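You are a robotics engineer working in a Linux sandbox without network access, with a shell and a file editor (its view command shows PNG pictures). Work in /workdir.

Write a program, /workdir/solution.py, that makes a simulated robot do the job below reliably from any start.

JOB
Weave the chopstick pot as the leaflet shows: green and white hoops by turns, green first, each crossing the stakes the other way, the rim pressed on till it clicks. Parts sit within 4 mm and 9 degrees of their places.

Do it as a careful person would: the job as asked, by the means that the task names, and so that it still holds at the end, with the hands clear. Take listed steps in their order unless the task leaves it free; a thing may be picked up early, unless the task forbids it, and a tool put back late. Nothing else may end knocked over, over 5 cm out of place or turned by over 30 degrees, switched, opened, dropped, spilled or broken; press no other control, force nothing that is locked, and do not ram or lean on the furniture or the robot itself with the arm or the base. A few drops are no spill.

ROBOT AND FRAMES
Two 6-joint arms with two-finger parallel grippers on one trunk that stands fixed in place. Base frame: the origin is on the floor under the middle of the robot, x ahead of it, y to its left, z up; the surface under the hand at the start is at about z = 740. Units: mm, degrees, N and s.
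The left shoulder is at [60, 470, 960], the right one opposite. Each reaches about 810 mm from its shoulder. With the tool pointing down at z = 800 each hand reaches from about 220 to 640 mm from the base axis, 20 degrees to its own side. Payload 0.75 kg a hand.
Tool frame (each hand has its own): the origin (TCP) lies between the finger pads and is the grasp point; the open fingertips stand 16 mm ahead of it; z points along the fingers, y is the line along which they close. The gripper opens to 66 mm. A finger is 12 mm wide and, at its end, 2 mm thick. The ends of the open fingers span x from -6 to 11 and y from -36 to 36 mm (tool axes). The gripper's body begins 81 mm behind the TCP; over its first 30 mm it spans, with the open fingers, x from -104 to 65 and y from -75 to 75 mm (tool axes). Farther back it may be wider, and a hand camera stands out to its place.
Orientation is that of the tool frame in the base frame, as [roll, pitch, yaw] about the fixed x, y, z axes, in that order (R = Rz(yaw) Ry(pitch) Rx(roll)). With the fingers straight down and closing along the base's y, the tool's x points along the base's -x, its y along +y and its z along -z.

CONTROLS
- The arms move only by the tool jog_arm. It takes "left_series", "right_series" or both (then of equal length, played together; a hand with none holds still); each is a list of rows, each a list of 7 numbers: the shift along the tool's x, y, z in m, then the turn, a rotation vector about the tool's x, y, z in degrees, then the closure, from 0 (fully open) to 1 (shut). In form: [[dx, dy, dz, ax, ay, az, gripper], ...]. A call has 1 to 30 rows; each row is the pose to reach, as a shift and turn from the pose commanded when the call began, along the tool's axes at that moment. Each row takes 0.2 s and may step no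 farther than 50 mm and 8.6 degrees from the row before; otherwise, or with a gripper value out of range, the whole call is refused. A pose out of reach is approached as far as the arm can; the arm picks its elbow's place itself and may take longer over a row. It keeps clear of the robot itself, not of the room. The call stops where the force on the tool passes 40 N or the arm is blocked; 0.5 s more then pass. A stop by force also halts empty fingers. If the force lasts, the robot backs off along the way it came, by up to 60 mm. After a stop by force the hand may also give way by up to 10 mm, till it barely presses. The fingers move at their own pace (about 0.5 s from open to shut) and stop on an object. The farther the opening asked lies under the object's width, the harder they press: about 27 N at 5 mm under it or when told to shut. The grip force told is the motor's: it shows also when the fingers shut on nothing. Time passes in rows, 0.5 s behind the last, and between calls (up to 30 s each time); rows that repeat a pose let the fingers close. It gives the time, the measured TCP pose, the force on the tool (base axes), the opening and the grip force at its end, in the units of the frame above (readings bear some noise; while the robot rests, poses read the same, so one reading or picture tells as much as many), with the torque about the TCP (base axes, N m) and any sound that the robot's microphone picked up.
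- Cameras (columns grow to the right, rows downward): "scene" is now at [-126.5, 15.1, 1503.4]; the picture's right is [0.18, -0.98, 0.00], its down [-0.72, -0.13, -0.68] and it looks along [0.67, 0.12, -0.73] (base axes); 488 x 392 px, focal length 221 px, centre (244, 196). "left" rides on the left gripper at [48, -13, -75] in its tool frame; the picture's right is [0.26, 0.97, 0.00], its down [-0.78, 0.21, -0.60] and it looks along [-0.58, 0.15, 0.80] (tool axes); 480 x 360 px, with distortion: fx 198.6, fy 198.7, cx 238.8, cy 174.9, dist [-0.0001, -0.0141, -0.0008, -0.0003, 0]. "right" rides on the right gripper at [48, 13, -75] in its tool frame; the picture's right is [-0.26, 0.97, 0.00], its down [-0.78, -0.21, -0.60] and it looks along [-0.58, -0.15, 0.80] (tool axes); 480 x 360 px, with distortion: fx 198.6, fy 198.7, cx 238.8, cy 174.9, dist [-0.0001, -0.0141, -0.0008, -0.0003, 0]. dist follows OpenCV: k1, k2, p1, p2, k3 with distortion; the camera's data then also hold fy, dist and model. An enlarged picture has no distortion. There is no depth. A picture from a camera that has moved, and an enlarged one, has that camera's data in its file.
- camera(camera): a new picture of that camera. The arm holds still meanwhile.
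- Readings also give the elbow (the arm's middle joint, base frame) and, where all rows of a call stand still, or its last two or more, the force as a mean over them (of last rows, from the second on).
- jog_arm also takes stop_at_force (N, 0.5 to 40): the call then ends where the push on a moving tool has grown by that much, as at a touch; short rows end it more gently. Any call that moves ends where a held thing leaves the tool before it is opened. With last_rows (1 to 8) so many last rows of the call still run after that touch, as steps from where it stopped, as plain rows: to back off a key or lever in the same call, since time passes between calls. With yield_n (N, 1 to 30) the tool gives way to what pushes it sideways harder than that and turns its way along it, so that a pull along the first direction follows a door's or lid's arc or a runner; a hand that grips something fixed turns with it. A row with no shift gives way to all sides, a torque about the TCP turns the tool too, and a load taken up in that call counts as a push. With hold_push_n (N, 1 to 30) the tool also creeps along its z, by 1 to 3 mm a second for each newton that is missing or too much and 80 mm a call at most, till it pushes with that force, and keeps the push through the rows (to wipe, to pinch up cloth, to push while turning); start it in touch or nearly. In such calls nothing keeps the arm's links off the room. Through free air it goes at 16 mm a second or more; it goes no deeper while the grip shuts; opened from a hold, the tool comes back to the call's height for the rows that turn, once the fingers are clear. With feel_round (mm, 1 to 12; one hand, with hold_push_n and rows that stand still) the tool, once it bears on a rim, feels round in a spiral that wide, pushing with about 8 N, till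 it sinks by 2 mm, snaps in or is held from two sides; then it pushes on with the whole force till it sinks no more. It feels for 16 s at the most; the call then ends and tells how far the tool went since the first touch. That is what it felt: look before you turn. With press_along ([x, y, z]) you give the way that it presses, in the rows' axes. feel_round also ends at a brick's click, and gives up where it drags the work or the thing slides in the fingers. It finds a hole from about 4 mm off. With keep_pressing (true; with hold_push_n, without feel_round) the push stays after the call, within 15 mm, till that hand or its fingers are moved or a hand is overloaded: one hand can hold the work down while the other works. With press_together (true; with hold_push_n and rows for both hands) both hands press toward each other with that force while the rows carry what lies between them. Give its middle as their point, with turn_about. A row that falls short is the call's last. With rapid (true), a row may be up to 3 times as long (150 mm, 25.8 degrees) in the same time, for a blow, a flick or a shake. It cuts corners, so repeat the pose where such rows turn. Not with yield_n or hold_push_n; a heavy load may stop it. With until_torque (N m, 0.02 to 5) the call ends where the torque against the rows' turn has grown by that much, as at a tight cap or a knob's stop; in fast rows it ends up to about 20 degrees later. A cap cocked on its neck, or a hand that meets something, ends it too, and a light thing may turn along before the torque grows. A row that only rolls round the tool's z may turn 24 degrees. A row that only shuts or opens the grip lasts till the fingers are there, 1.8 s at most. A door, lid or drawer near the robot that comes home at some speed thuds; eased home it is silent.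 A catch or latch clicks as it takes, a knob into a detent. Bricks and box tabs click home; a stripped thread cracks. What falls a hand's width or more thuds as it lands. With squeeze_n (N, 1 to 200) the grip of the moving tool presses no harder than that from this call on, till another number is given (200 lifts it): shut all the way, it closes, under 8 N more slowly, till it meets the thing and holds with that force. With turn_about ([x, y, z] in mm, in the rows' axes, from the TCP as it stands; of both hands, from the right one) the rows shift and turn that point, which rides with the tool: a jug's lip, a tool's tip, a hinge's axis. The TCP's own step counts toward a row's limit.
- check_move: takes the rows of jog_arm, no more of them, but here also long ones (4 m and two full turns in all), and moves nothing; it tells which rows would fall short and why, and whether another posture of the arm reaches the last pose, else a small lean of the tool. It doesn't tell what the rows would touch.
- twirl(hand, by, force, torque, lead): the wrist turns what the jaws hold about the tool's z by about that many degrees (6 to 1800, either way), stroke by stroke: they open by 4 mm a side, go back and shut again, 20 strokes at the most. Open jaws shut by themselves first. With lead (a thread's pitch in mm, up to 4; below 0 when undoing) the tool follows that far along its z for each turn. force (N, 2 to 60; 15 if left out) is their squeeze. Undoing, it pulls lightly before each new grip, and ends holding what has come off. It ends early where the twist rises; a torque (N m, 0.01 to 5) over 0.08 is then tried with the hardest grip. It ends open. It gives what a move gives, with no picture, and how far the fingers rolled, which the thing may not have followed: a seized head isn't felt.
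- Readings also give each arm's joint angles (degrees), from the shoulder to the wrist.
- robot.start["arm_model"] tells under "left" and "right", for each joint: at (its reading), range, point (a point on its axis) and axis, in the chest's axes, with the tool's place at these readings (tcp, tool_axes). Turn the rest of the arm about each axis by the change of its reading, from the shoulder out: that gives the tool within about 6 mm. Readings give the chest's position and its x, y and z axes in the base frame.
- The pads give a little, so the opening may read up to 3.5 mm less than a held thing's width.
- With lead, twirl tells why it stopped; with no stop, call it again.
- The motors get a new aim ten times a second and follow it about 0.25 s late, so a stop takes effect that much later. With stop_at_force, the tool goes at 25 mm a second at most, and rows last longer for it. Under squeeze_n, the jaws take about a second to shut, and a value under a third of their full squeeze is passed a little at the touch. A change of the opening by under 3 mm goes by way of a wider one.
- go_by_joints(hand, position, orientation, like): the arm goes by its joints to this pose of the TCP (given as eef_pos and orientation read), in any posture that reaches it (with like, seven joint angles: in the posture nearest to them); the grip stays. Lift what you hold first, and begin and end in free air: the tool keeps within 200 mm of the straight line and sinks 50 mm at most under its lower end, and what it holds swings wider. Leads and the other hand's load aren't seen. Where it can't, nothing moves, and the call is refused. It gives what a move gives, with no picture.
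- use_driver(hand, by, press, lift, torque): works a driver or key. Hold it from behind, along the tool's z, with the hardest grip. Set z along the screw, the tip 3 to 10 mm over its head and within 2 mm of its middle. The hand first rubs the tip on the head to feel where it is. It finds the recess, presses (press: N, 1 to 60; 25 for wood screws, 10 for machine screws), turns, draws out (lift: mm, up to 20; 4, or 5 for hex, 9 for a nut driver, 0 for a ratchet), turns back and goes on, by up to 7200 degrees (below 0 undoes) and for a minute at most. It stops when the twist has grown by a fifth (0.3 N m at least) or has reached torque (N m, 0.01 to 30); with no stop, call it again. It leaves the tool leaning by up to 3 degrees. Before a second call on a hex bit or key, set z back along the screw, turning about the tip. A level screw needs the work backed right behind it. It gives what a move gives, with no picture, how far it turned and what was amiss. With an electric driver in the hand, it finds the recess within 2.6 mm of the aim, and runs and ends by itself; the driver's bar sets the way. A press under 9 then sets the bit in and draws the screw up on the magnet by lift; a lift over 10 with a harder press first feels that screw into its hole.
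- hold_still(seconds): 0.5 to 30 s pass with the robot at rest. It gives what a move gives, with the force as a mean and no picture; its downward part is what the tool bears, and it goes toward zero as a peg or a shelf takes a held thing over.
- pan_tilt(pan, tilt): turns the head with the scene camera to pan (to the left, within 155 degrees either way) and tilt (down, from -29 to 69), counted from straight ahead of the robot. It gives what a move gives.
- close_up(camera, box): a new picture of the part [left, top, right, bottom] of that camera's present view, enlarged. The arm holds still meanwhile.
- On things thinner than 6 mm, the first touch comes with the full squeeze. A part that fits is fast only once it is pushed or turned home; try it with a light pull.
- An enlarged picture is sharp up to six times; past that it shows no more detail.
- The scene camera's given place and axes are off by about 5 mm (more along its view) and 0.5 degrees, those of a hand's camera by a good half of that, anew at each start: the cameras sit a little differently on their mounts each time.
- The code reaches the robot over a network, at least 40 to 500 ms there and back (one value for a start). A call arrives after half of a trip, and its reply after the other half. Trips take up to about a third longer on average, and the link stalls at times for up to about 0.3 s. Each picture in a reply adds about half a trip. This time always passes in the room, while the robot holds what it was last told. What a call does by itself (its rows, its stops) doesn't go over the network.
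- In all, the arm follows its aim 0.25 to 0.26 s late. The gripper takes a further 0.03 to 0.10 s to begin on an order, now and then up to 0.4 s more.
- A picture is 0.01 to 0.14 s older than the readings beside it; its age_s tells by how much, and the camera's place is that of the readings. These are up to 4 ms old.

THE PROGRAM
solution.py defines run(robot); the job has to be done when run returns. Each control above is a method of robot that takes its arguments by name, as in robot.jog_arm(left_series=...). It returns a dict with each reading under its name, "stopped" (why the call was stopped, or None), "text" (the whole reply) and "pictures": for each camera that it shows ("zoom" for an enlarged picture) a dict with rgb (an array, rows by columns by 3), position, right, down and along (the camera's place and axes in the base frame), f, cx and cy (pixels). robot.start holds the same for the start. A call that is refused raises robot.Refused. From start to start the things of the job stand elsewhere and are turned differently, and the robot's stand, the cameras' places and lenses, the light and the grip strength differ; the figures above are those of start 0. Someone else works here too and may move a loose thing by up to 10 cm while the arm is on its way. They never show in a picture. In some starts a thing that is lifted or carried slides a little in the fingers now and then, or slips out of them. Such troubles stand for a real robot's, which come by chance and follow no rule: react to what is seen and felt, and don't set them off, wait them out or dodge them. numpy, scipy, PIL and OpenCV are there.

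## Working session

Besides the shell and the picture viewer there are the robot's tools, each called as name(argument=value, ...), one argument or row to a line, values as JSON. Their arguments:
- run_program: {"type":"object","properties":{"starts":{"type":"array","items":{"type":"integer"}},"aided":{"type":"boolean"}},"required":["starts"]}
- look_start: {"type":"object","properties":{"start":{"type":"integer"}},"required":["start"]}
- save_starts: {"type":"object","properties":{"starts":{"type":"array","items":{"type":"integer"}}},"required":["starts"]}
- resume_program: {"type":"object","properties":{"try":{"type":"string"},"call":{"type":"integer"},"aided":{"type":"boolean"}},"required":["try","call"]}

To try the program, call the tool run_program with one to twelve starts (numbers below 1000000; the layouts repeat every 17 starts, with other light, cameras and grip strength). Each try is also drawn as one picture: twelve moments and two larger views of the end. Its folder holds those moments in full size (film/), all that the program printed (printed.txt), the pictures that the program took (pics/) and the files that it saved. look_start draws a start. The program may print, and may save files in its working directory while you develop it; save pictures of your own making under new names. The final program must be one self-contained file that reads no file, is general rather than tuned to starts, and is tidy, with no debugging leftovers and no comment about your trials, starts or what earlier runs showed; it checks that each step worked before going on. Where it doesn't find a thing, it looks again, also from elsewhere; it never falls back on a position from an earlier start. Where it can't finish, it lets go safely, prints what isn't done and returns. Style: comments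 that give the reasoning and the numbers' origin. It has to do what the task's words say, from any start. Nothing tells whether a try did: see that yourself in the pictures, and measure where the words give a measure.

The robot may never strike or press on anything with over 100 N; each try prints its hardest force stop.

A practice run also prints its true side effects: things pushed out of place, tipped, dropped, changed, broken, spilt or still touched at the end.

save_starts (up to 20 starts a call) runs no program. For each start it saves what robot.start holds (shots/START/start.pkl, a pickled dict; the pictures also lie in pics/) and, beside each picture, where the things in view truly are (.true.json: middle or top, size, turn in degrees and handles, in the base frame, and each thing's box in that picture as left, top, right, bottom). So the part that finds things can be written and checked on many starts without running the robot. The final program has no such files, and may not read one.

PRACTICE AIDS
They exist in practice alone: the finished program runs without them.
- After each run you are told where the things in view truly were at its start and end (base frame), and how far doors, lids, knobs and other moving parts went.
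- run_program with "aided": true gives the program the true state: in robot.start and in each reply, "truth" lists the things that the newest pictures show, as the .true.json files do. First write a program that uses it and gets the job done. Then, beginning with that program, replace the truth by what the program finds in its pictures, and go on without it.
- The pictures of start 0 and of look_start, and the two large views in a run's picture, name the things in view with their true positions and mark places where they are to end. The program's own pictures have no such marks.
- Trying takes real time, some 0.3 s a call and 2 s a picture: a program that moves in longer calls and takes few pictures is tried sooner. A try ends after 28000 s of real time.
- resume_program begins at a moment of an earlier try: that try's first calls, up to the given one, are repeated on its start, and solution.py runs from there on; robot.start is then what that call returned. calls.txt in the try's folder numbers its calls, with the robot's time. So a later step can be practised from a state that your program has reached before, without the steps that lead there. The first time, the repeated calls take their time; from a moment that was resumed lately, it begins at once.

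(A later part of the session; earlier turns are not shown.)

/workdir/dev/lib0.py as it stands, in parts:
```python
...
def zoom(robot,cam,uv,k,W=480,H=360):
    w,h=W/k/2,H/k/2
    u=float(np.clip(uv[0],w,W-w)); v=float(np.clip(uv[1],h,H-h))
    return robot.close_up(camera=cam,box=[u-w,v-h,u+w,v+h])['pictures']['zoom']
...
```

View /tmp/m2.png

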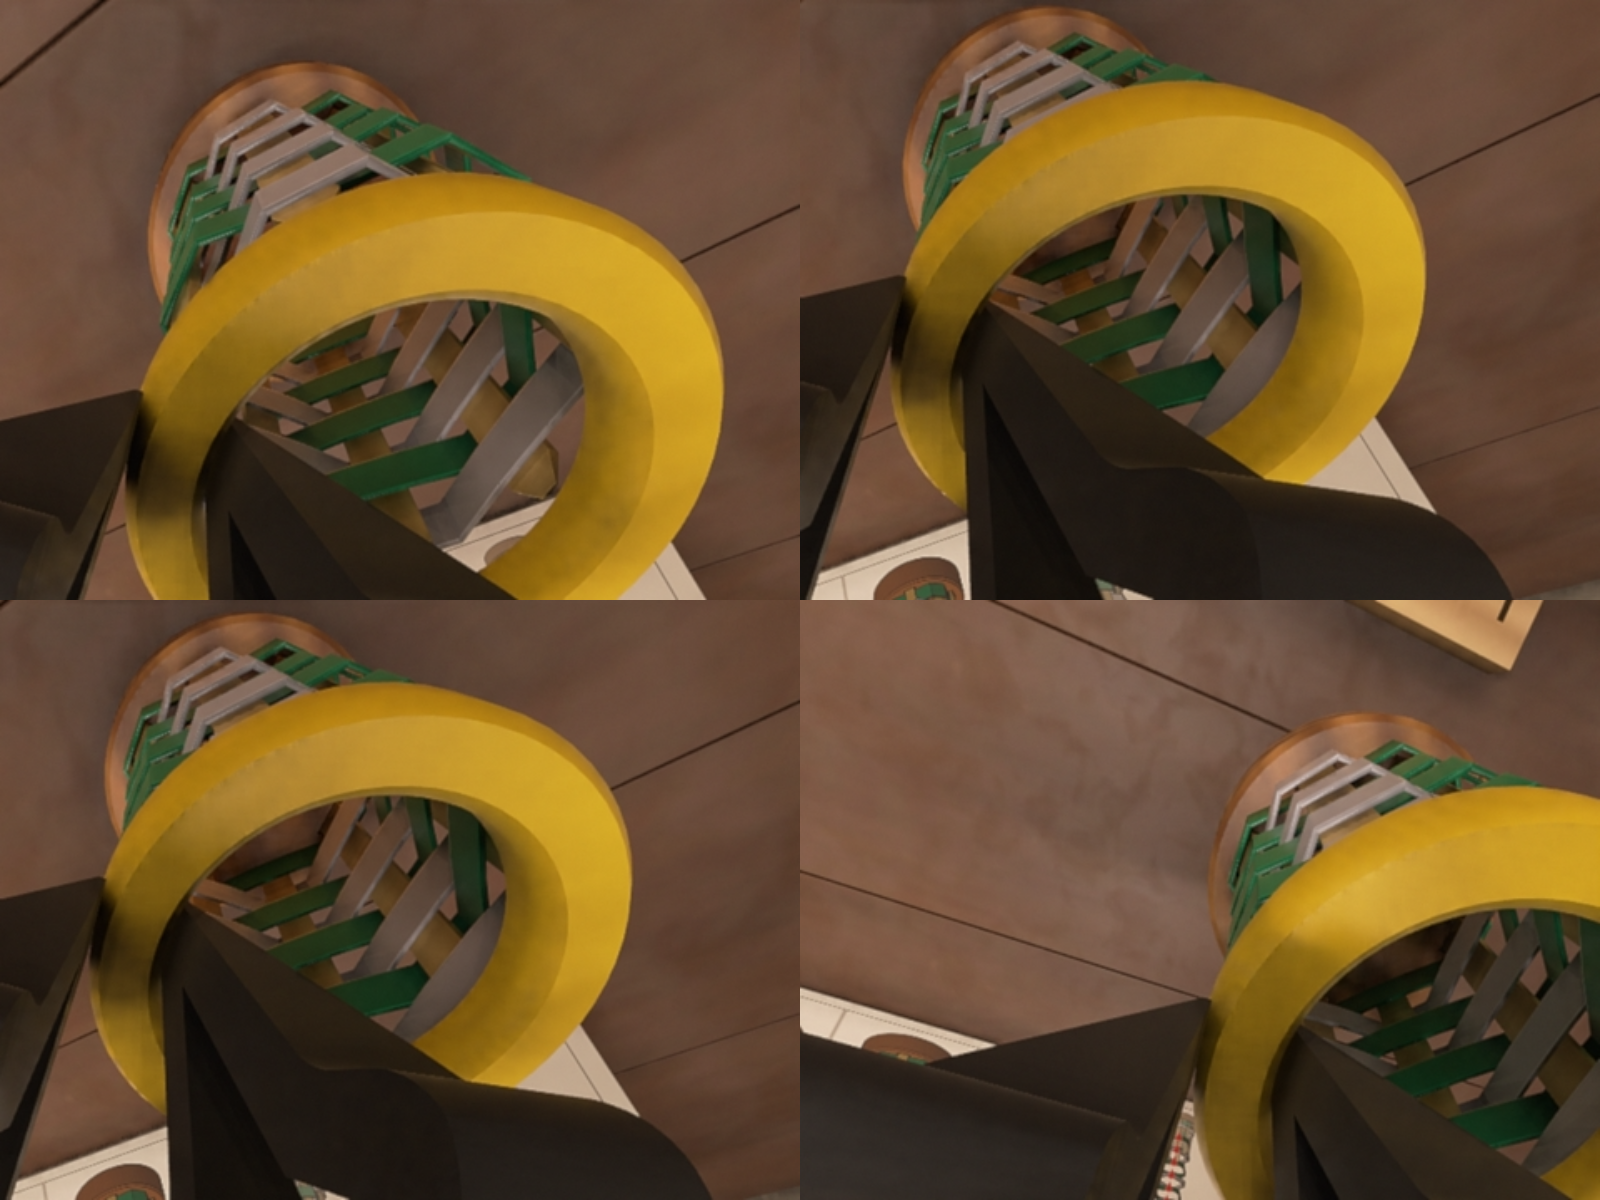

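```bash
cd /workdir; cat dev/dbg.py dev/tail.py; for d in runs/03[0-4]_* runs/02[6-9]_*; do [ -f $d/log.txt ] || continue; echo "== $d"; awk '/weave 8 rim/{f=1} f' $d/log.txt | grep -E "seen|heard|snap|press |deep" | cut -c1-150 | head -6; done 2>/dev/null | head -170
```

```text
import time, json, pickle
np.set_printoptions(precision=2, suppress=True, linewidth=200)
def draw(v,marks,k=2,col=(0,255,255),im=None):
    if im is None: im=cv2.resize(v.rgb,None,fx=k,fy=k,interpolation=cv2.INTER_CUBIC)
    if len(marks)==0: return im
    uv=v.pixel(marks[:,:3])
    for u,ok in zip(uv,v.shows(uv)):
        if np.isfinite(u).all() and abs(u).max()<5000: cv2.circle(im,tuple(int(a) for a in ((u+.5)*k-.5)*16),14,col if ok else (255,0,255),-1,cv2.LINE_AA,4)
    return im
def save(im,f='/tmp/m.png'): cv2.imwrite(f,np.ascontiguousarray(im[...,::-1]))
def tile(ims,cols):
    ims=list(ims); h=max(i.shape[0] for i in ims); w=max(i.shape[1] for i in ims)
    ims=[np.pad(i,((0,h-i.shape[0]),(0,w-i.shape[1]),(0,0))) for i in ims]; ims+=[ims[0]*0]*(-len(ims)%cols)
    return np.vstack([np.hstack(ims[i:i+cols]) for i in range(0,len(ims),cols)])
_run=run
def run(robot):
    try: _run(robot)
    except Enough: pass
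    except Exception: log(traceback.format_exc()); print(traceback.format_exc()[-600:])
    print('calls',CALLS[0],'time',NOW[0])
== runs/031_start39
 687  1252    seen [-0.57 -0.37 -3.3   0.2  -0.7   3.89] -3.77 -2.83
 687  1252    deep [-0.57 -0.37 -3.3   0.2  -0.7   3.89] [-7.8  0.1  1.6]
 696  1269   !! left None ['heard: snap'] {'heard': 'snap'}
 696  1269   press 10 0 [ 0.03  0.46  3.4   0.06  0.01 -0.09] [-0.3 -1.3 13.2] snap
== runs/031_start43
 770  1366    seen [ 0.25  0.91 -4.02  0.1   0.1   0.47] -4.11 -3.92
 770  1366    deep [ 0.25  0.91 -4.02  0.1   0.1   0.47] [-1.   1.7  3.5]
 779  1383   !! left None ['heard: snap'] {'heard': 'snap'}
 779  1383   press 10 0 [-1.34  0.03  3.67 -0.06  0.2   0.11] [-2.3  1.2  8.8] snap
== runs/031_start45
 738  1234    seen [-0.2   0.41 -3.63 -0.29  0.59 -0.72] -4.04 -3.21
 738  1234    deep [-0.2   0.41 -3.63 -0.29  0.59 -0.72] [-3.9  1.6  3.2]
 746  1248   !! left None ['heard: snap'] {'heard': 'snap'}
 746  1248   press 10 0 [-0.15  0.48  3.17  0.02  0.09 -0.07] [-2.2  2.2  9.4] snap
== runs/031_start46
 751  1285    seen [ 2.42 -0.89  0.7   0.1   0.48 -0.71] 0.38 1.02
 753  1287    seen [ 1.12 -0.47 -0.87  4.2   5.41  0.75] -5.27 3.73
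 775  1322    seen [ 2.27 -1.01  0.35  0.32  1.73 -1.67] -0.79 1.5
 777  1324    seen [ 0.58 -1.62 -4.18  1.89  5.07 -5.2 ] -7.53 -0.71
 794  1350    seen [-0.32 -0.69 -1.34  3.1   2.44 -1.11] -3.91 1.29
 808  1371    seen [-0.45  0.79 -3.68 -0.69  0.43 -1.35] -4.2 -3.16
== runs/031_start52
 808  1545    seen [-0.15  0.38  3.64 -0.97  2.9  -5.3 ] 1.77 5.56
 820  1564    seen [-0.01  0.28 -0.63  1.43 -0.06  0.38] -1.57 0.32
 822  1567    seen [ 0.99 -1.03 -7.16 -0.43 -0.93  4.96] -7.8 -6.51
 822  1567    deep [ 0.99 -1.03 -7.16 -0.43 -0.93  4.96] [-14.5  18.6  -3.1]
 830  1583   press 10 0 [-0.1  -0.51  1.97 -0.12  0.09 -0.13] [ 5.9 -5.1 11.2] 
 831  1585   !! left None ['heard: snap'] {'heard': 'snap'}
== runs/032_start100
== runs/032_start101
== runs/032_start103
== runs/032_start105
== runs/032_start107
== runs/032_start111
== runs/032_start112
== runs/032_start113
== runs/032_start116
== runs/032_start125
== runs/032_start131
== runs/032_start132
== runs/033_start100
 708  1195    seen [-1.34  1.4  -4.94  0.44  0.86 -0.04] -5.54 -4.33
 708  1195    deep [-1.34  1.4  -4.94  0.44  0.86 -0.04] [-9.1 10.4 -1.4]
 716  1208   press 10 0 [ 1.18 -0.44  1.89 -0.05  0.15  0.17] [ 5.  -3.7 15.5] 
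 722  1218   press 10 12 [1.29 0.54 2.43 0.03 0.04 0.01] [ 0.3 -0.1 12.7] 
 728  1228   press 10 -12 [ 1.51 -0.3   2.39 -0.03 -0.05  0.07] [ 8.  -7.3 17.8] 
 734  1237   press 16 0 [-0.29 -0.36  2.7   0.05  0.15 -0.01] [ 2.  -1.4 18.1] 
== runs/033_start101
 568  1140    seen [-0.23  0.1  -4.69  0.09  0.23  0.58] -4.84 -4.54
 568  1140    deep [-0.23  0.1  -4.69  0.09  0.23  0.58] [-4.9  2.7  1.4]
 576  1157   !! left None ['heard: snap'] {'heard': 'snap'}
 576  1157   press 10 0 [ 1.31  0.56  3.72  0.26  0.41 -0.26] [-2.   1.8  8.7] snap
== runs/033_start103
== runs/033_start107
 778  1465    seen [-2.5  -0.1   7.44 -4.28 -0.99 -0.97] 4.65 10.31
 792  1486    seen [-0.68 -0.57  0.53 -0.95 -9.13 -1.25] -5.33 6.74
 804  1505    seen [ 0.23 -0.04 -3.38  0.1  -0.18  0.12] -3.51 -3.24
 804  1505    deep [ 0.23 -0.04 -3.38  0.1  -0.18  0.12] [-6.1  1.8  1.3]
 812  1520   !! left None ['heard: snap'] {'heard': 'snap'}
 812  1520   press 10 0 [ 1.27  0.29  3.98 -0.1   0.36  0.15] [-0.5  0.  11.9] snap
== runs/033_start112
 634  1364    seen [ 0.3   0.26 -5.7   0.69  0.87  0.34] -6.42 -4.96
 634  1364    deep [ 0.3   0.26 -5.7   0.69  0.87  0.34] [-4.6  2.4  1.8]
 642  1382   !! left None ['heard: snap'] {'heard': 'snap'}
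 642  1382   press 10 0 [-0.89 -1.06  3.01 -0.06 -0.3   0.04] [ 8.4 -4.7 17.1] snap
== runs/033_start131
 696  1209    seen [ 0.51 -0.57 -2.72 -0.13  0.56  0.44] -3.09 -2.34
 697  1211   !! left None ['heard: snap'] {'heard': 'snap'}
 698  1211    seen [ 0.37  0.18 -5.37 -0.32  0.09  1.03] -5.59 -5.16
 698  1211    deep [ 0.37  0.18 -5.37 -0.32  0.09  1.03] [-5.1  3.2  3.2]
== runs/034_start103
 659  1212    seen [ 0.55 -0.29 -2.77  0.21  0.21 -0.71] -2.97 -2.57
 659  1212    deep [ 0.55 -0.29 -2.77  0.21  0.21 -0.71] [-1.4  0.7  4.3]
 668  1229   !! left None ['heard: snap', 'stops so far: 1, the hardest at 40 N'] {'heard': 'snap'}
 668  1229   press 10 0 [-0.1   0.12  3.19  0.04  0.39 -0.07] [-3.3  4.1  6.1] snap
== runs/034_start105
 633  1043    seen [ 0.1  -0.4  -1.63 -0.37 -0.31 -4.13] -1.95 -1.31
 634  1045   !! left None ['heard: snap'] {'heard': 'snap'}
 635  1045    seen [-0.95  0.21 -6.28 -0.11 -0.26 -0.17] -6.45 -6.1
 635  1045    deep [-0.95  0.21 -6.28 -0.11 -0.26 -0.17] [-13.1  10.9   1.3]
== runs/034_start111
 736  1467    seen [-0.17  0.03 -0.94 -0.01 -0.02  0.75] -0.95 -0.92
 738  1470    seen [-1.22  0.38 -5.16  0.29  0.79  2.23] -5.68 -4.64
 738  1470    deep [-1.22  0.38 -5.16  0.29  0.79  2.23] [-14.6  11.7  -1.4]
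 747  1488   !! left None ['heard: snap'] {'heard': 'snap'}
 747  1488   press 10 0 [ 0.14  0.12  5.08 -0.19 -0.04  0.07] [11.2 -8.4 15.6] snap
== runs/034_start113
 708  1424    seen [-0.4   0.13 -1.47 -0.11  0.29  0.12] -1.67 -1.28
 710  1426    seen [-0.9   0.49 -6.87  0.08  0.84  0.48] -7.43 -6.31
 710  1426    deep [-0.9   0.49 -6.87  0.08  0.84  0.48] [-12.8   8.2  -2. ]
 718  1442   !! left None ['heard: snap'] {'heard': 'snap'}
 718  1442   press 10 0 [ 0.33 -0.16  3.36  0.12  0.19  0.04] [ 5.9 -2.9 13.6] snap
== runs/034_start116
 773  1410    seen [-0.22  0.19 -1.75  1.93  0.23 -5.01] -3.01 -0.48
 775  1412    seen [-0.2   0.53 -3.66  4.39 -0.09 -5.59] -6.52 -0.71
 790  1435    seen [ 1.06 -1.45 -0.95  2.42 -0.12  0.71] -2.54 0.67
 792  1437    seen [ 0.79 -2.67 -3.31  5.46  0.09 -2.22] -6.86 0.37
 805  1457    seen [-0.2  -1.44  0.32 -1.16 -0.67  1.04] -0.53 1.18
 807  1459    seen [-0.41 -2.41  0.1  -1.51 -1.09  1.86] -1.11 1.32
== runs/034_start125
 753  1499    seen [ 0.05  0.67 -5.56  1.08  0.03 -0.1 ] -6.27 -4.84
 753  1499    deep [ 0.05  0.67 -5.56  1.08  0.03 -0.1 ] [-5.   1.4  3.5]
 761  1515   press 10 0 [ 2.63  0.63  5.94 -0.21  0.3  -0.02] [10.5 -4.4 13.8] 
 767  1526   press 10 12 [-0.02  0.34  2.82 -0.08 -0.1   0.06] [ 7.6 -3.4 18.7] 
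 774  1540   press 10 -12 [ 1.43  0.38  3.28 -0.12  0.2   0.03] [ 9.9 -4.9 12.5] 
 780  1551   press 16 0 [ 1.41  0.93  3.18  0.08  0.61 -0.02] [ 0.5 -1.9 14.1] 
== runs/034_start132
 799  1653    seen [ 0.78 -0.84 -4.54  0.63  0.25  1.2 ] -4.95 -4.12
 799  1653    deep [ 0.78 -0.84 -4.54  0.63  0.25  1.2 ] [-11.4  15.4  -3. ]
 807  1669   !! left None ['heard: snap'] {'heard': 'snap'}
 807  1669   press 10 0 [-1.46 -0.4   2.43 -0.06  0.41 -0.01] [-4.2  6.6  9.6] snap
== runs/026_start15
 699  1347    seen [-0.05 -0.62 -0.93  0.98 -2.85  4.34] -2.82 1.01
 709  1362    seen [ 0.29  0.83  0.13  3.   -0.74  0.24] -1.84 2.14
 720  1380    seen [-0.13  1.07  2.27  0.53 -0.22  5.12] 1.91 2.62
 722  1383    seen [-0.29  0.41  0.75  1.5  -2.52  5.54] -1.09 2.63
 737  1406    seen [-1.2  -0.25 -3.31  3.99 -4.81 -3.44] -7.35 0.9
 767  1464    seen [ 0.86 -0.47 -1.22 -0.15 -0.97 -0.45] -1.86 -0.57
== runs/026_start27
 801  1558    seen [ 0.13  0.52 -4.31  0.03 -0.26  0.33] -4.49 -4.14
 801  1558    deep [ 0.13  0.52 -4.31  0.03 -0.26  0.33] [ 1.2 -0.9  5.2]
 805  1564   press 10 0 [  2.53  -1.43 -22.98   0.19  -0.22  -0.02] [ 2.  -2.4  6.2] 
 807  1565   press 10 12 [-11.14  -1.21 -24.73   0.19  -0.02  -0.05] [-15.6  10.3  -3.4] 
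 809  1567   press 10 -12 [ 23.26  -0.28 -26.99  -0.    -0.17   0.02] [ 17.  -12.2   0.8] 
 811  1569   press 16 0 [-11.4   -0.04 -23.57  -0.12   0.05   0.01] [-17.6  11.7  -4.2] 
== runs/026_start3
 683  1522    seen [-0.44 -0.71 -6.72 -0.47 -1.61 -0.97] -7.78 -5.64
 683  1522    deep [-0.44 -0.71 -6.72 -0.47 -1.61 -0.97] [-13.5  10.1  -0.1]
 687  1531   press 10 0 [ -2.37  -0.32 -27.04  -0.19  -0.23   0.06] [ 3.2 -1.6  6.5] 
 689  1533   press 10 12 [-13.21  -0.03 -29.59  -0.12  -0.74   0.02] [ 16.7 -10.5   0.8] 
 691  1536   press 10 -12 [ 22.59   0.02 -29.8    0.19  -0.66  -0.01] [ 15.7 -11.9   1.9] 
 693  1538   press 16 0 [ -9.15  -0.06 -25.09  -0.04  -0.26   0.08] [-13.9  11.   -4.5] 
== runs/026_start5
 676  1428    seen [-0.08  1.55 -5.03  0.35  0.14 -1.59] -5.26 -4.79
 676  1428    deep [-0.08  1.55 -5.03  0.35  0.14 -1.59] [-3.4  2.7  3.4]
 680  1435   press 10 0 [ -0.06  -1.74 -25.18   0.16   0.18   0.37] [0.5 0.2 4.3] 
 682  1437   press 10 12 [-10.53   0.54 -22.99  -0.18   0.16  -0.07] [20.5 -8.9  0.7] 
 684  1439   press 10 -12 [ 24.01   0.34 -23.73  -0.05   0.12  -0.08] [20.  -8.9  0.5] 
 686  1441   press 16 0 [-11.44  -0.11 -24.16   0.03  -0.02   0.28] [-19.    7.8  -4.1] 
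== runs/026_start7
 684  1455    seen [ 0.28  0.14  0.05 -1.14 -0.82 -0.01] -0.87 0.97
 686  1458    seen [ 0.43  0.39 -1.19 -0.58 -2.48 -1.37] -2.82 0.47
 696  1475    seen [-0.4  -0.26  0.82 -1.15 -1.11 -2.48] -0.24 1.88
 698  1479    seen [-0.41  0.01  0.1  -0.63 -2.39  1.24] -1.46 1.69
 708  1496    seen [ 0.17  0.05  0.01 -1.39  0.7   0.13] -0.96 1.0
 710  1498    seen [ 0.18  0.47 -2.35 -0.49 -1.28  4.3 ] -3.19 -1.5
== runs/026_start8
 632  1349    seen [ 0.59  0.02 -2.48  0.56  0.47  3.68] -2.96 -2.0
 634  1351    seen [ 0.43 -0.03 -7.7  -1.07 -0.78  3.34] -8.56 -6.83
 634  1351    deep [ 0.43 -0.03 -7.7  -1.07 -0.78  3.34] [-6.2  5.1  0.5]
 642  1368   press 10 0 [ 4.09 -1.38  6.41 -0.06  0.75  0.23] [ 2.  -1.2  5.1] 
 648  1379   press 10 12 [-0.15 -0.14  1.27 -0.01 -0.15  0.04] [ 7.9 -6.  15.6] 
 654  1390   press 10 -12 [ 0.03  0.91  2.21 -0.07  0.15  0.09] [ 6.7 -5.2 14.8] 
== runs/027_start31
 678  1614    seen [-0.53 -0.41  0.55  1.44  1.05 -0.35] -0.61 1.72
 680  1618    seen [-0.7  -0.32 -3.17  0.69 -3.99  2.64] -5.79 -0.48
 695  1648    seen [ 1.43  0.04 -3.78 -1.88  0.75 -4.36] -5.03 -2.5
 697  1652    seen [ 1.9   0.6  -6.    0.37  2.15 -0.56] -7.41 -4.56
 697  1652    deep [ 1.9   0.6  -6.    0.37  2.15 -0.56] [-4.3  5.   2.1]
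 705  1669   !! left None ['heard: snap'] {'heard': 'snap'}
== runs/027_start32
 616  1327    seen [-0.3  -0.08 -2.75 -0.56  0.37 -0.64] -3.19 -2.31
 618  1330    seen [-0.18 -0.21 -5.02  0.13  2.27 -5.34] -6.52 -3.5
 618  1330    deep [-0.18 -0.21 -5.02  0.13  2.27 -5.34] [-10.6  12.8  -1.4]
 626  1347   !! left None ['heard: snap'] {'heard': 'snap'}
 626  1347   press 10 0 [ 0.53 -1.35  2.79  0.21 -0.24  0.03] [ 5.9 -6.3 16.9] snap
== runs/027_start33
 596  1442    seen [ 0.17  0.84 -4.95  0.14  0.21 -0.78] -5.12 -4.79
 596  1442    deep [ 0.17  0.84 -4.95  0.14  0.21 -0.78] [-7.3  4.6  2.1]
```

```bash
cd /workdir; ls runs/035_start55/film; cat > /tmp/ends.py <<'E'
import glob,cv2,numpy as np,sys
ims=[]
for d in sorted(sum((glob.glob(f'/workdir/runs/{p}') for p in sys.argv[1:]),[])):
    f=cv2.imread(d+'/film.png')
    a=f[400:600,995:1245]; a=cv2.resize(a,(400,320),interpolation=cv2.INTER_CUBIC)
    fl=sorted(glob.glob(d+'/film/*.png'))
    big=[x for x in fl if cv2.imread(x).shape[:2]==(392,488)]
    if big: a=cv2.resize(cv2.imread(big[-1])[:260,:],(600,320),interpolation=cv2.INTER_CUBIC)
    z=sorted(glob.glob(d+'/pics/*zoom.png'),key=lambda s:int(s.split('/')[-1].split('_')[0]))[-1]
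    b=cv2.resize(cv2.imread(z),(400,320),interpolation=cv2.INTER_AREA)
    im=np.hstack([cv2.resize(a,(600,320)),b]); cv2.putText(im,d.split('start')[-1],(4,24),0,.9,(0,255,255),2); ims.append(im)
while len(ims)%2: ims.append(ims[0]*0)
cv2.imwrite('/tmp/m2.png',np.vstack([np.hstack(ims[i:i+2]) for i in range(0,len(ims),2)]))
E
python3 /tmp/ends.py '035_*' '036_*'; cat dev/rim_bench.py dev/rec.py; cat src/b_view.py
```

```text
00_0s.png
01_42s.png
02_90s.png
03_151s.png
04_212s.png
05_297s.png
06_414s.png
07_570s.png
08_747s.png
09_926s.png
10_1082s.png
11_1211s.png
exec(open('/workdir/dev/show.py').read().split("if __name__")[0])
arm=Arm.__new__(Arm); arm.shoulder=np.array([60,470,960.])
ims=[]
for run in sys.argv[1:]:
    R=load(run); first=[i for i,d in enumerate(R) if d['tag']=='hoop'][-1]
    i0=max(i for i in range(first) if R[i]['tag']=='see' and R[i]['kind']=='Pot')
    sees=[d for d in R[first:] if d['tag']=='see' and d['kind']=='Pot' and len(d['state']['rings'])==8]
    d0=sees[0]; P=d0['T0']; err=arm.backward(d0['tool'])-d0['q']
    out=[]
    for d in sees:
        v=mk(d); mount=inv(d['tool'])@d['pose']; old=v.pose; v.pose=arm.forward(d['q']+err)@mount
        pot=thing_of(d); pot.pose=P
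        model=pot.model(v,P)
        T=scan(model,[P],nudges((5,.7),(5,.7)),.7)
        s=best_of([fit(pot.model(v,X),X,(3,3,.05,.02,.02,.03),(8,6,4,3,2,2)) for X in (T,P)])
        free=v.pose@inv(old)@d['T']
        tips=lambda X:app(inv(P)@X,[0,0,129])[:2]
        out.append('%d:%s|%s %.2f/%.2f'%(d['call'],tips(s.pose).round(1),tips(free).round(1),s.share,d['share']))
        if d is sees[-1]:
            im=cv2.resize(v.rgb,None,fx=1,fy=1)
            for vv,mo,_ in pot.model(v,s.pose): draw(vv,moved(s.pose,mo(s.pose,vv)),1,im=im)
            ims.append(label(im,run+' %d'%d['call']))
    print(run,*out[:7],'...',out[-1],sep='  ')
save(tile(ims[:16],4))
import os, traceback
REC=[]; TRUTH=[None]; CALLS=[0]; NOW=[0.]; STOP_AFTER=None; RESUME=None
_LOG=open('log.txt','w')
def log(*a):
    print('%4d %5.0f'%(CALLS[0],NOW[0]),*[round(float(x),2) if isinstance(x,(float,np.floating)) else x for x in a],file=_LOG,flush=True)
_RECF=open('rec.pk','wb')
def rec(tag,v=None,**k):
    d=dict(tag=tag,call=CALLS[0],**k)
    if v is not None and TRUTH[0] is not None: d['truth']=TRUTH[0]
    if 'thing' in d: d['kind']=type(d['thing']).__name__; t=d.pop('thing'); d['state']=dict(pose=t.pose,filled=getattr(t,'filled',None),rings=[type(r).__name__ for r in getattr(t,'rings',[])])
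    if v is not None: d.update(png=cv2.imencode('.png',v.rgb)[1],f=v.f,centre=v.centre,pose=v.pose,q=v.q,tool=v.tool,hidden=cv2.imencode('.png',v.hidden)[1])
    pickle.dump(d,_RECF); _RECF.flush()
def note(arm):
    r=arm.reply; extra={k:v for k,v in r.items() if 'sound' in k or 'hear' in k}
    lines=[l for l in r['text'].split('\n') if not l.startswith(('left_','right_','time_s','chest','head pan','left joints','right joints'))]
    if r['stopped'] or lines or extra: log('  !!',arm.name,r['stopped'],lines,extra)
class Counted:
    def __init__(s,robot): s._r=robot; s.start=robot.start; s.Refused=robot.Refused
    def __getattr__(s,n):
        f=getattr(s._r,n)
        def g(**k):
            r=f(**k); CALLS[0]+=1; TRUTH[0]=r.get('truth',TRUTH[0]); NOW[0]=r.get('time_s',NOW[0]); return r
        return g
def _pack(x,seen):
    if type(x).__name__=='Counted': return ('robot',)
    if type(x).__name__ in ('Job','Arm','Pot','Rack','Green','White','Rim','Stake'):
        if id(x) in seen: return ('ref',id(x))
        seen.add(id(x)); return ('obj',id(x),type(x).__name__,{k:_pack(v,seen) for k,v in x.__dict__.items() if k!='reply'})
    if type(x) in (list,tuple): return ('seq',type(x).__name__,[_pack(v,seen) for v in x])
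    return ('val',x)
def _unpack(p,robot,objs):
    if p[0]=='robot': return robot
    if p[0]=='ref': return objs[p[1]]
    if p[0]=='obj':
        o=objs[p[1]]=object.__new__(globals()[p[2]])
        for k,v in p[3].items(): setattr(o,k,_unpack(v,robot,objs))
        return o
    if p[0]=='seq': return {'list':list,'tuple':tuple}[p[1]](_unpack(v,robot,objs) for v in p[2])
    return p[1]
class Enough(Exception): pass
def checkpoint(job):
    os.makedirs('cp',exist_ok=True); pickle.dump(_pack(job,set()),open('cp/%d.pkl'%CALLS[0],'wb')); log('--- step')
    if TRUTH[0] is not None: pickle.dump(dict(tag='truth',call=CALLS[0],truth=TRUTH[0]),_RECF); _RECF.flush()
    if STOP_AFTER and STOP_AFTER(job): raise Enough
def make(robot):
    robot=Counted(robot)
    if robot.start['time_s']<1: return Job(robot)
    def when(r): return float([l for l in open('/workdir/runs/%s/calls.txt'%r[0]) if l.split()[0]==str(r[1])][0].split()[1])
    r=min(RESUME,key=lambda r:abs(when(r)-robot.start['time_s']))
    CALLS[0]=r[1]; job=_unpack(pickle.load(open('/workdir/runs/%s/cp/%d.pkl'%r,'rb')),robot,{})
    for arm in job.arms: arm.reply=robot.start; arm.__dict__.setdefault('heard',''); arm.__dict__.setdefault('skew',np.zeros(6)); arm.__dict__.setdefault('settled',False)
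    fresh=Job.__new__(Job); Arm_=globals()['Arm']; globals()['Arm']=lambda *a:None; fresh.__init__(None); globals()['Arm']=Arm_
    for k,v in fresh.__dict__.items(): job.__dict__.setdefault(k,v)
    log('resumed',r)
    return job
# ---------------------------------------------------------------- shapes

class Shape:
    """A solid lofted through rings of corners, each anticlockwise from above.

    The rings run up its outside; a hollow solid goes on down its inside.
    """

    def __init__(self, rings, hollow=False, spacing=3.):
        self.rings, self.corners = len(rings), np.vstack(rings)
        index = np.arange(len(self.corners)).reshape(len(rings), -1)
        pairs = list(zip(index, np.roll(index, -1, 0)))
        faces = [[a[i - 1], a[i], b[i], b[i - 1]]
                 for a, b in (pairs if hollow else pairs[:-1]) for i in range(len(a))]
        self.faces = np.array(faces if hollow else faces + [index[0][::-1], index[-1]])
        quads = self.corners[self.faces]
        self.middles = quads.mean(1)
        self.normals = np.cross(quads[:, 2] - quads[:, 0], quads[:, 3] - quads[:, 1])
        owner = {(f[i - 1], f[i]): k for k, f in enumerate(self.faces) for i in range(4)}
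        marks, sides = [], []
        for (i, j), k in owner.items():
            a, b = self.corners[i], self.corners[j]
            marks.append(line(a, b, max(1, round(norm(b - a) / spacing))))
            sides += [(k, owner[j, i])] * len(marks[-1])
        self.marks, self.sides = np.vstack(marks), np.array(sides)

    def outline(self, T, view):
        """Marks along the silhouette, running so that the solid is on their left."""
        facing = ((app(inv(T), view.place) - self.middles) * self.normals).sum(1) > 0
        return self.marks[facing[self.sides[:, 0]] & ~facing[self.sides[:, 1]]]


def line(a, b, count):
    """Marks (place and direction) spread along an edge."""
    a, b = np.array(a, float), np.array(b, float)
    t = (np.arange(count)[:, None] + .5) / count
    return np.c_[a + (b - a) * t, np.tile(unit(b - a), (count, 1))]


def loop(corners, spacing):
    return np.vstack([line(a, b, max(1, round(norm(b - a) / spacing)))
                      for a, b in zip(np.roll(corners, 1, 0), corners)])


def moved(T, marks):
    return np.c_[app(T, marks[:, :3]), marks[:, 3:] @ T[:3, :3].T]


def circle(radius, z, count=48):
    return np.array([radius * way(a) + [0, 0, z] for a in np.arange(count) * 360 / count])


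def box(x, y, z):
    return np.array([[x, -y, z], [x, y, z], [-x, y, z], [-x, -y, z]], float)


def hoop_ring(offset, z, outer=41.5, inner=34.5, long=8.5, short=7.5):
    """A hoop's 16 corners: flats outside and inside the stakes by turns, joined by slants."""
    flats = [(outer, long, 0), (inner, short, 45)]
    mid = np.array([rot([0, 0, 90 * k + turn]) @ [r, side * half, z]
                    for k in range(4) for r, half, turn in flats for side in (-1, 1)])
    out = np.cross(unit(mid - np.roll(mid, 1, 0)), [0, 0, 1])
    mitre = out + np.roll(out, -1, 0)
    return mid + offset * mitre / (mitre * out).sum(1)[:, None]


# ---------------------------------------------------------------- pictures

class View:
    """A picture without distortion, and the pose of its camera."""

    def __init__(self, picture):
        self.rgb = picture['rgb']
        self.f, self.centre = picture['f'], np.array([picture['cx'], picture['cy']]) - .5
        u, _, v = np.linalg.svd(np.c_[picture['right'], picture['down'], picture['along']])
        self.pose = pose(picture['position'], u @ v)
        # In logarithms, light and colour cast only add a constant; 12 tames the dark grain.
        log = np.log(cv2.GaussianBlur(self.rgb.astype(np.float32), (0, 0), .8) + 12)
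        # A fourth channel is zero on all kinds of wood, and grows toward green.
        self.log = np.dstack([log, np.maximum(log[..., 1] - log[..., 0] + .2, 0)])
        self.hidden = np.zeros(self.rgb.shape[:2], np.uint8)

    @property
    def place(self):
        return self.pose[:3, 3]

    def pixel(self, points):
        c = (np.asarray(points, float) - self.place) @ self.pose[:3, :3]
        return self.centre + self.f * c[..., :2] / np.maximum(c[..., 2:], 1)

    def at(self, image, uv):
        grid = np.clip(uv, -9, 9999).astype(np.float32).reshape(len(uv), -1, 2)
        values = cv2.remap(image, grid, None, cv2.INTER_LINEAR, borderMode=cv2.BORDER_REPLICATE)
        return values.reshape(uv.shape[:-1] + image.shape[2:])

    def shows(self, uv):
        inside = (uv > 2).all(-1) & (uv < np.array(self.hidden.shape[::-1]) - 3).all(-1)
        return inside & (self.at(self.hidden, uv) == 0)

    def across(self, marks):
        """The marks' pixels and the directions to their left."""
        uv = self.pixel(marks[:, :3])
        along = unit(self.pixel(marks[:, :3] + .1 * marks[:, 3:]) - uv)
        return uv, np.c_[along[:, 1], -along[:, 0]]

    def edges(self, marks, reach, tone):
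        """For each mark the best edge within reach pixels: its pixel, normal and weight.

        Only edges count at which the tone (weights of the log channels) rises to the left.
        """
        uv, normal = self.across(marks)
        steps = np.arange(-reach - 1, reach + 1.01, .5)
        probes = uv[:, None] + normal[:, None] * steps[:, None]
        profile = sum(self.at(self.log, probes + normal[:, None, ::-1] * [side, -side])
                      for side in (-1.5, 0, 1.5)) / 3
        slope = (profile[:, 2:] - profile[:, :-2]) @ tone
        before, here, after = slope[:, :-2], slope[:, 1:-1], slope[:, 2:]
        steps = steps[2:-2]
        # A slope of .02 a pixel is the grain's, one of .1 is a clear edge.
        clear = np.minimum(here / .1, 1) * ((here >= after) & (here > before) & (here > .02))
        best = np.arange(len(uv)), (clear * np.exp(-1.4 * (steps / reach) ** 2)).argmax(1)
        bend = np.minimum(before[best] - 2 * here[best] + after[best], -1e-6)
        offset = steps[best[1]] + np.clip(.25 * (before[best] - after[best]) / bend, -.5, .5)
        return uv + normal * offset[:, None], normal, clear[best] * self.shows(uv)

    def contrast(self, marks, poses, tone, width):
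        """For each pose, how much the tone rises across the marks, over width mm a side."""
        image = self.log @ np.float32(tone)
        middle = moved(poses[len(poses) // 2], marks)
        normal = self.across(middle)[1] * np.maximum(width * self.f / norm(middle[:, :3] - self.place), 1.5)[:, None]
        uv = self.pixel(np.einsum('kij,nj->kni', poses[:, :3, :3], marks[:, :3]) + poses[:, None, :3, 3])
        rise = self.at(image, uv + normal) - self.at(image, uv - normal)
        return (np.clip(rise, -.4, .4) * self.shows(uv)).sum(1)

    def behind(self, solids):
        """The same picture, with what lies behind the hulls of these point sets left out."""
        view = copy.copy(self)
        view.hidden = self.hidden.copy()
        for points in solids:
            hull = cv2.convexHull(np.clip(self.pixel(points), -9999, 9999).astype(np.int32))
            cv2.fillConvexPoly(view.hidden, hull, 1)
            cv2.polylines(view.hidden, [hull], True, 1, 7)
        return view

    def search(self, thing, middle, half, cell=2.5):
        """Rough (score, pose) of such things on the table within half of middle, best first.

        The picture is laid flat at the thing's height. Each of its spokes asks that the tone
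        stands out at a first point against the others, and that those are bare table.
        """
        pad, count = int(abs(thing.spokes).max() / cell) + 1, int(half / cell)
        steps = np.arange(-count - pad, count + pad + .9, .5) * cell
        uv = self.pixel(np.stack(np.broadcast_arrays(
            middle[0] + steps[:, None], middle[1] + steps, thing.top), -1))
        flat, seen = self.at(self.log, uv), self.shows(uv)[::2, ::2]
        tone = flat @ np.float32(thing.hue)
        size = 2 * round(2 * thing.slack / cell) + 1
        on = cv2.dilate(tone, cv2.getStructuringElement(cv2.MORPH_ELLIPSE, (size, size)))[::2, ::2]
        # The table's sheen lifts its log green by up to .3; the leaflet's paper lies .7 above.
        bright = flat[..., 1] > np.percentile(self.log[self.hidden == 0, 1], 30) + .5
        off = (tone + bright)[::2, ::2]
        scores = []
        for yaw in thing.headings:
            total = 0
            for spoke in np.rint(thing.spokes @ rot([0, 0, yaw])[:2, :2].T / cell).astype(int) + pad:
                first, *others = [np.s_[i:i + 2 * count + 1, j:j + 2 * count + 1] for i, j in spoke]
                rise = (on[first] - np.max([off[part] for part in others], 0)) / thing.rise
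                total += np.tanh(4 * rise - 1.3) * (seen[first] & seen[others[0]])
            scores.append(cv2.blur(np.float32(total) / len(thing.spokes), (3, 3)))
        score, turn = np.max(scores, 0), np.argmax(scores, 0)
        found = []
        while score.max() > .3:
            i, j = np.unravel_index(score.argmax(), score.shape)
            xy = middle[:2] + (np.array([i, j]) - count) * cell
            found.append((score[i, j], level(xy, thing.top, thing.headings[turn[i, j]])))
            cv2.circle(score, (int(j), int(i)), int(60 / cell), 0, -1)
        return found


# A model is a list of (view, marks_of, tone); marks_of(pose, view) gives marks in its frame.
Sighting = namedtuple('Sighting', 'pose share shown doubt')


def scan(model, starts, shifts, width):
    """Of all starts, each with all shifts, the pose whose outline has the most contrast."""
    tried = []
    for T in starts:
        values = sum(view.contrast(marks_of(T, view), T @ shifts, tone, width) for view, marks_of, tone in model)
        tried.append((values.max(), T @ shifts[values.argmax()]))
    return max(tried, key=lambda pair: pair[0])[1]


def best_of(sightings):
    """The one with the most marks on edges; by its share alone, a pose would gain by hiding marks."""
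    return max(sightings, key=lambda seen: seen.share * seen.shown)


def fit(model, start, spread, reaches=(6, 5, 4, 3, 2, 2, 1.5)):
    """Lays a model onto the edges in pictures, the search narrowing through reaches (pixels).

    spread tells how far it may shift and turn from start along its own axes. Gives the pose,
    the share of the marks in view that lie on an edge, the share in view, and the pose's covariance.
    """
    x = np.zeros(6)
    prior = np.diag(1 / np.array(spread, float) ** 2)
    for reach in reaches:
        T = bump(start, x)
        views, marks = [part[0] for part in model], [marks_of(T, view) for view, marks_of, _ in model]
        found = [view.edges(moved(T, m), reach, tone) for (view, _, tone), m in zip(model, marks)]
        clear = np.concatenate([weight for _, _, weight in found])

        def gaps(x):
            T = bump(start, x)
            return np.concatenate([((view.pixel(app(T, m[:, :3])) - uv) * normal).sum(1)
                                   for view, m, (uv, normal, _) in zip(views, marks, found)])

        gap, slopes = slope_of(gaps, x)
        step = np.zeros(6)
        for _ in range(4):
            weight = clear / (1 + ((gap + slopes @ step) / (.25 * reach)) ** 2)
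            known = slopes.T @ (slopes * weight[:, None])
            step = -np.linalg.solve(known + prior, slopes.T @ (weight * gap) + prior @ x)
        x = x + step
    hits = ((clear > 0) & (abs(gap + slopes @ step) < 1.2)).sum()
    shown = sum(view.shows(view.pixel(app(T, m[:, :3]))).sum() for view, m in zip(views, marks))
    # Neighbouring marks err alike, so they count half; the .001 keeps a ring's turn finite.
    return Sighting(bump(start, x), hits / max(shown, 30), shown / len(gap),
                    np.linalg.inv(known / 2 + .001 * np.eye(6)))
```

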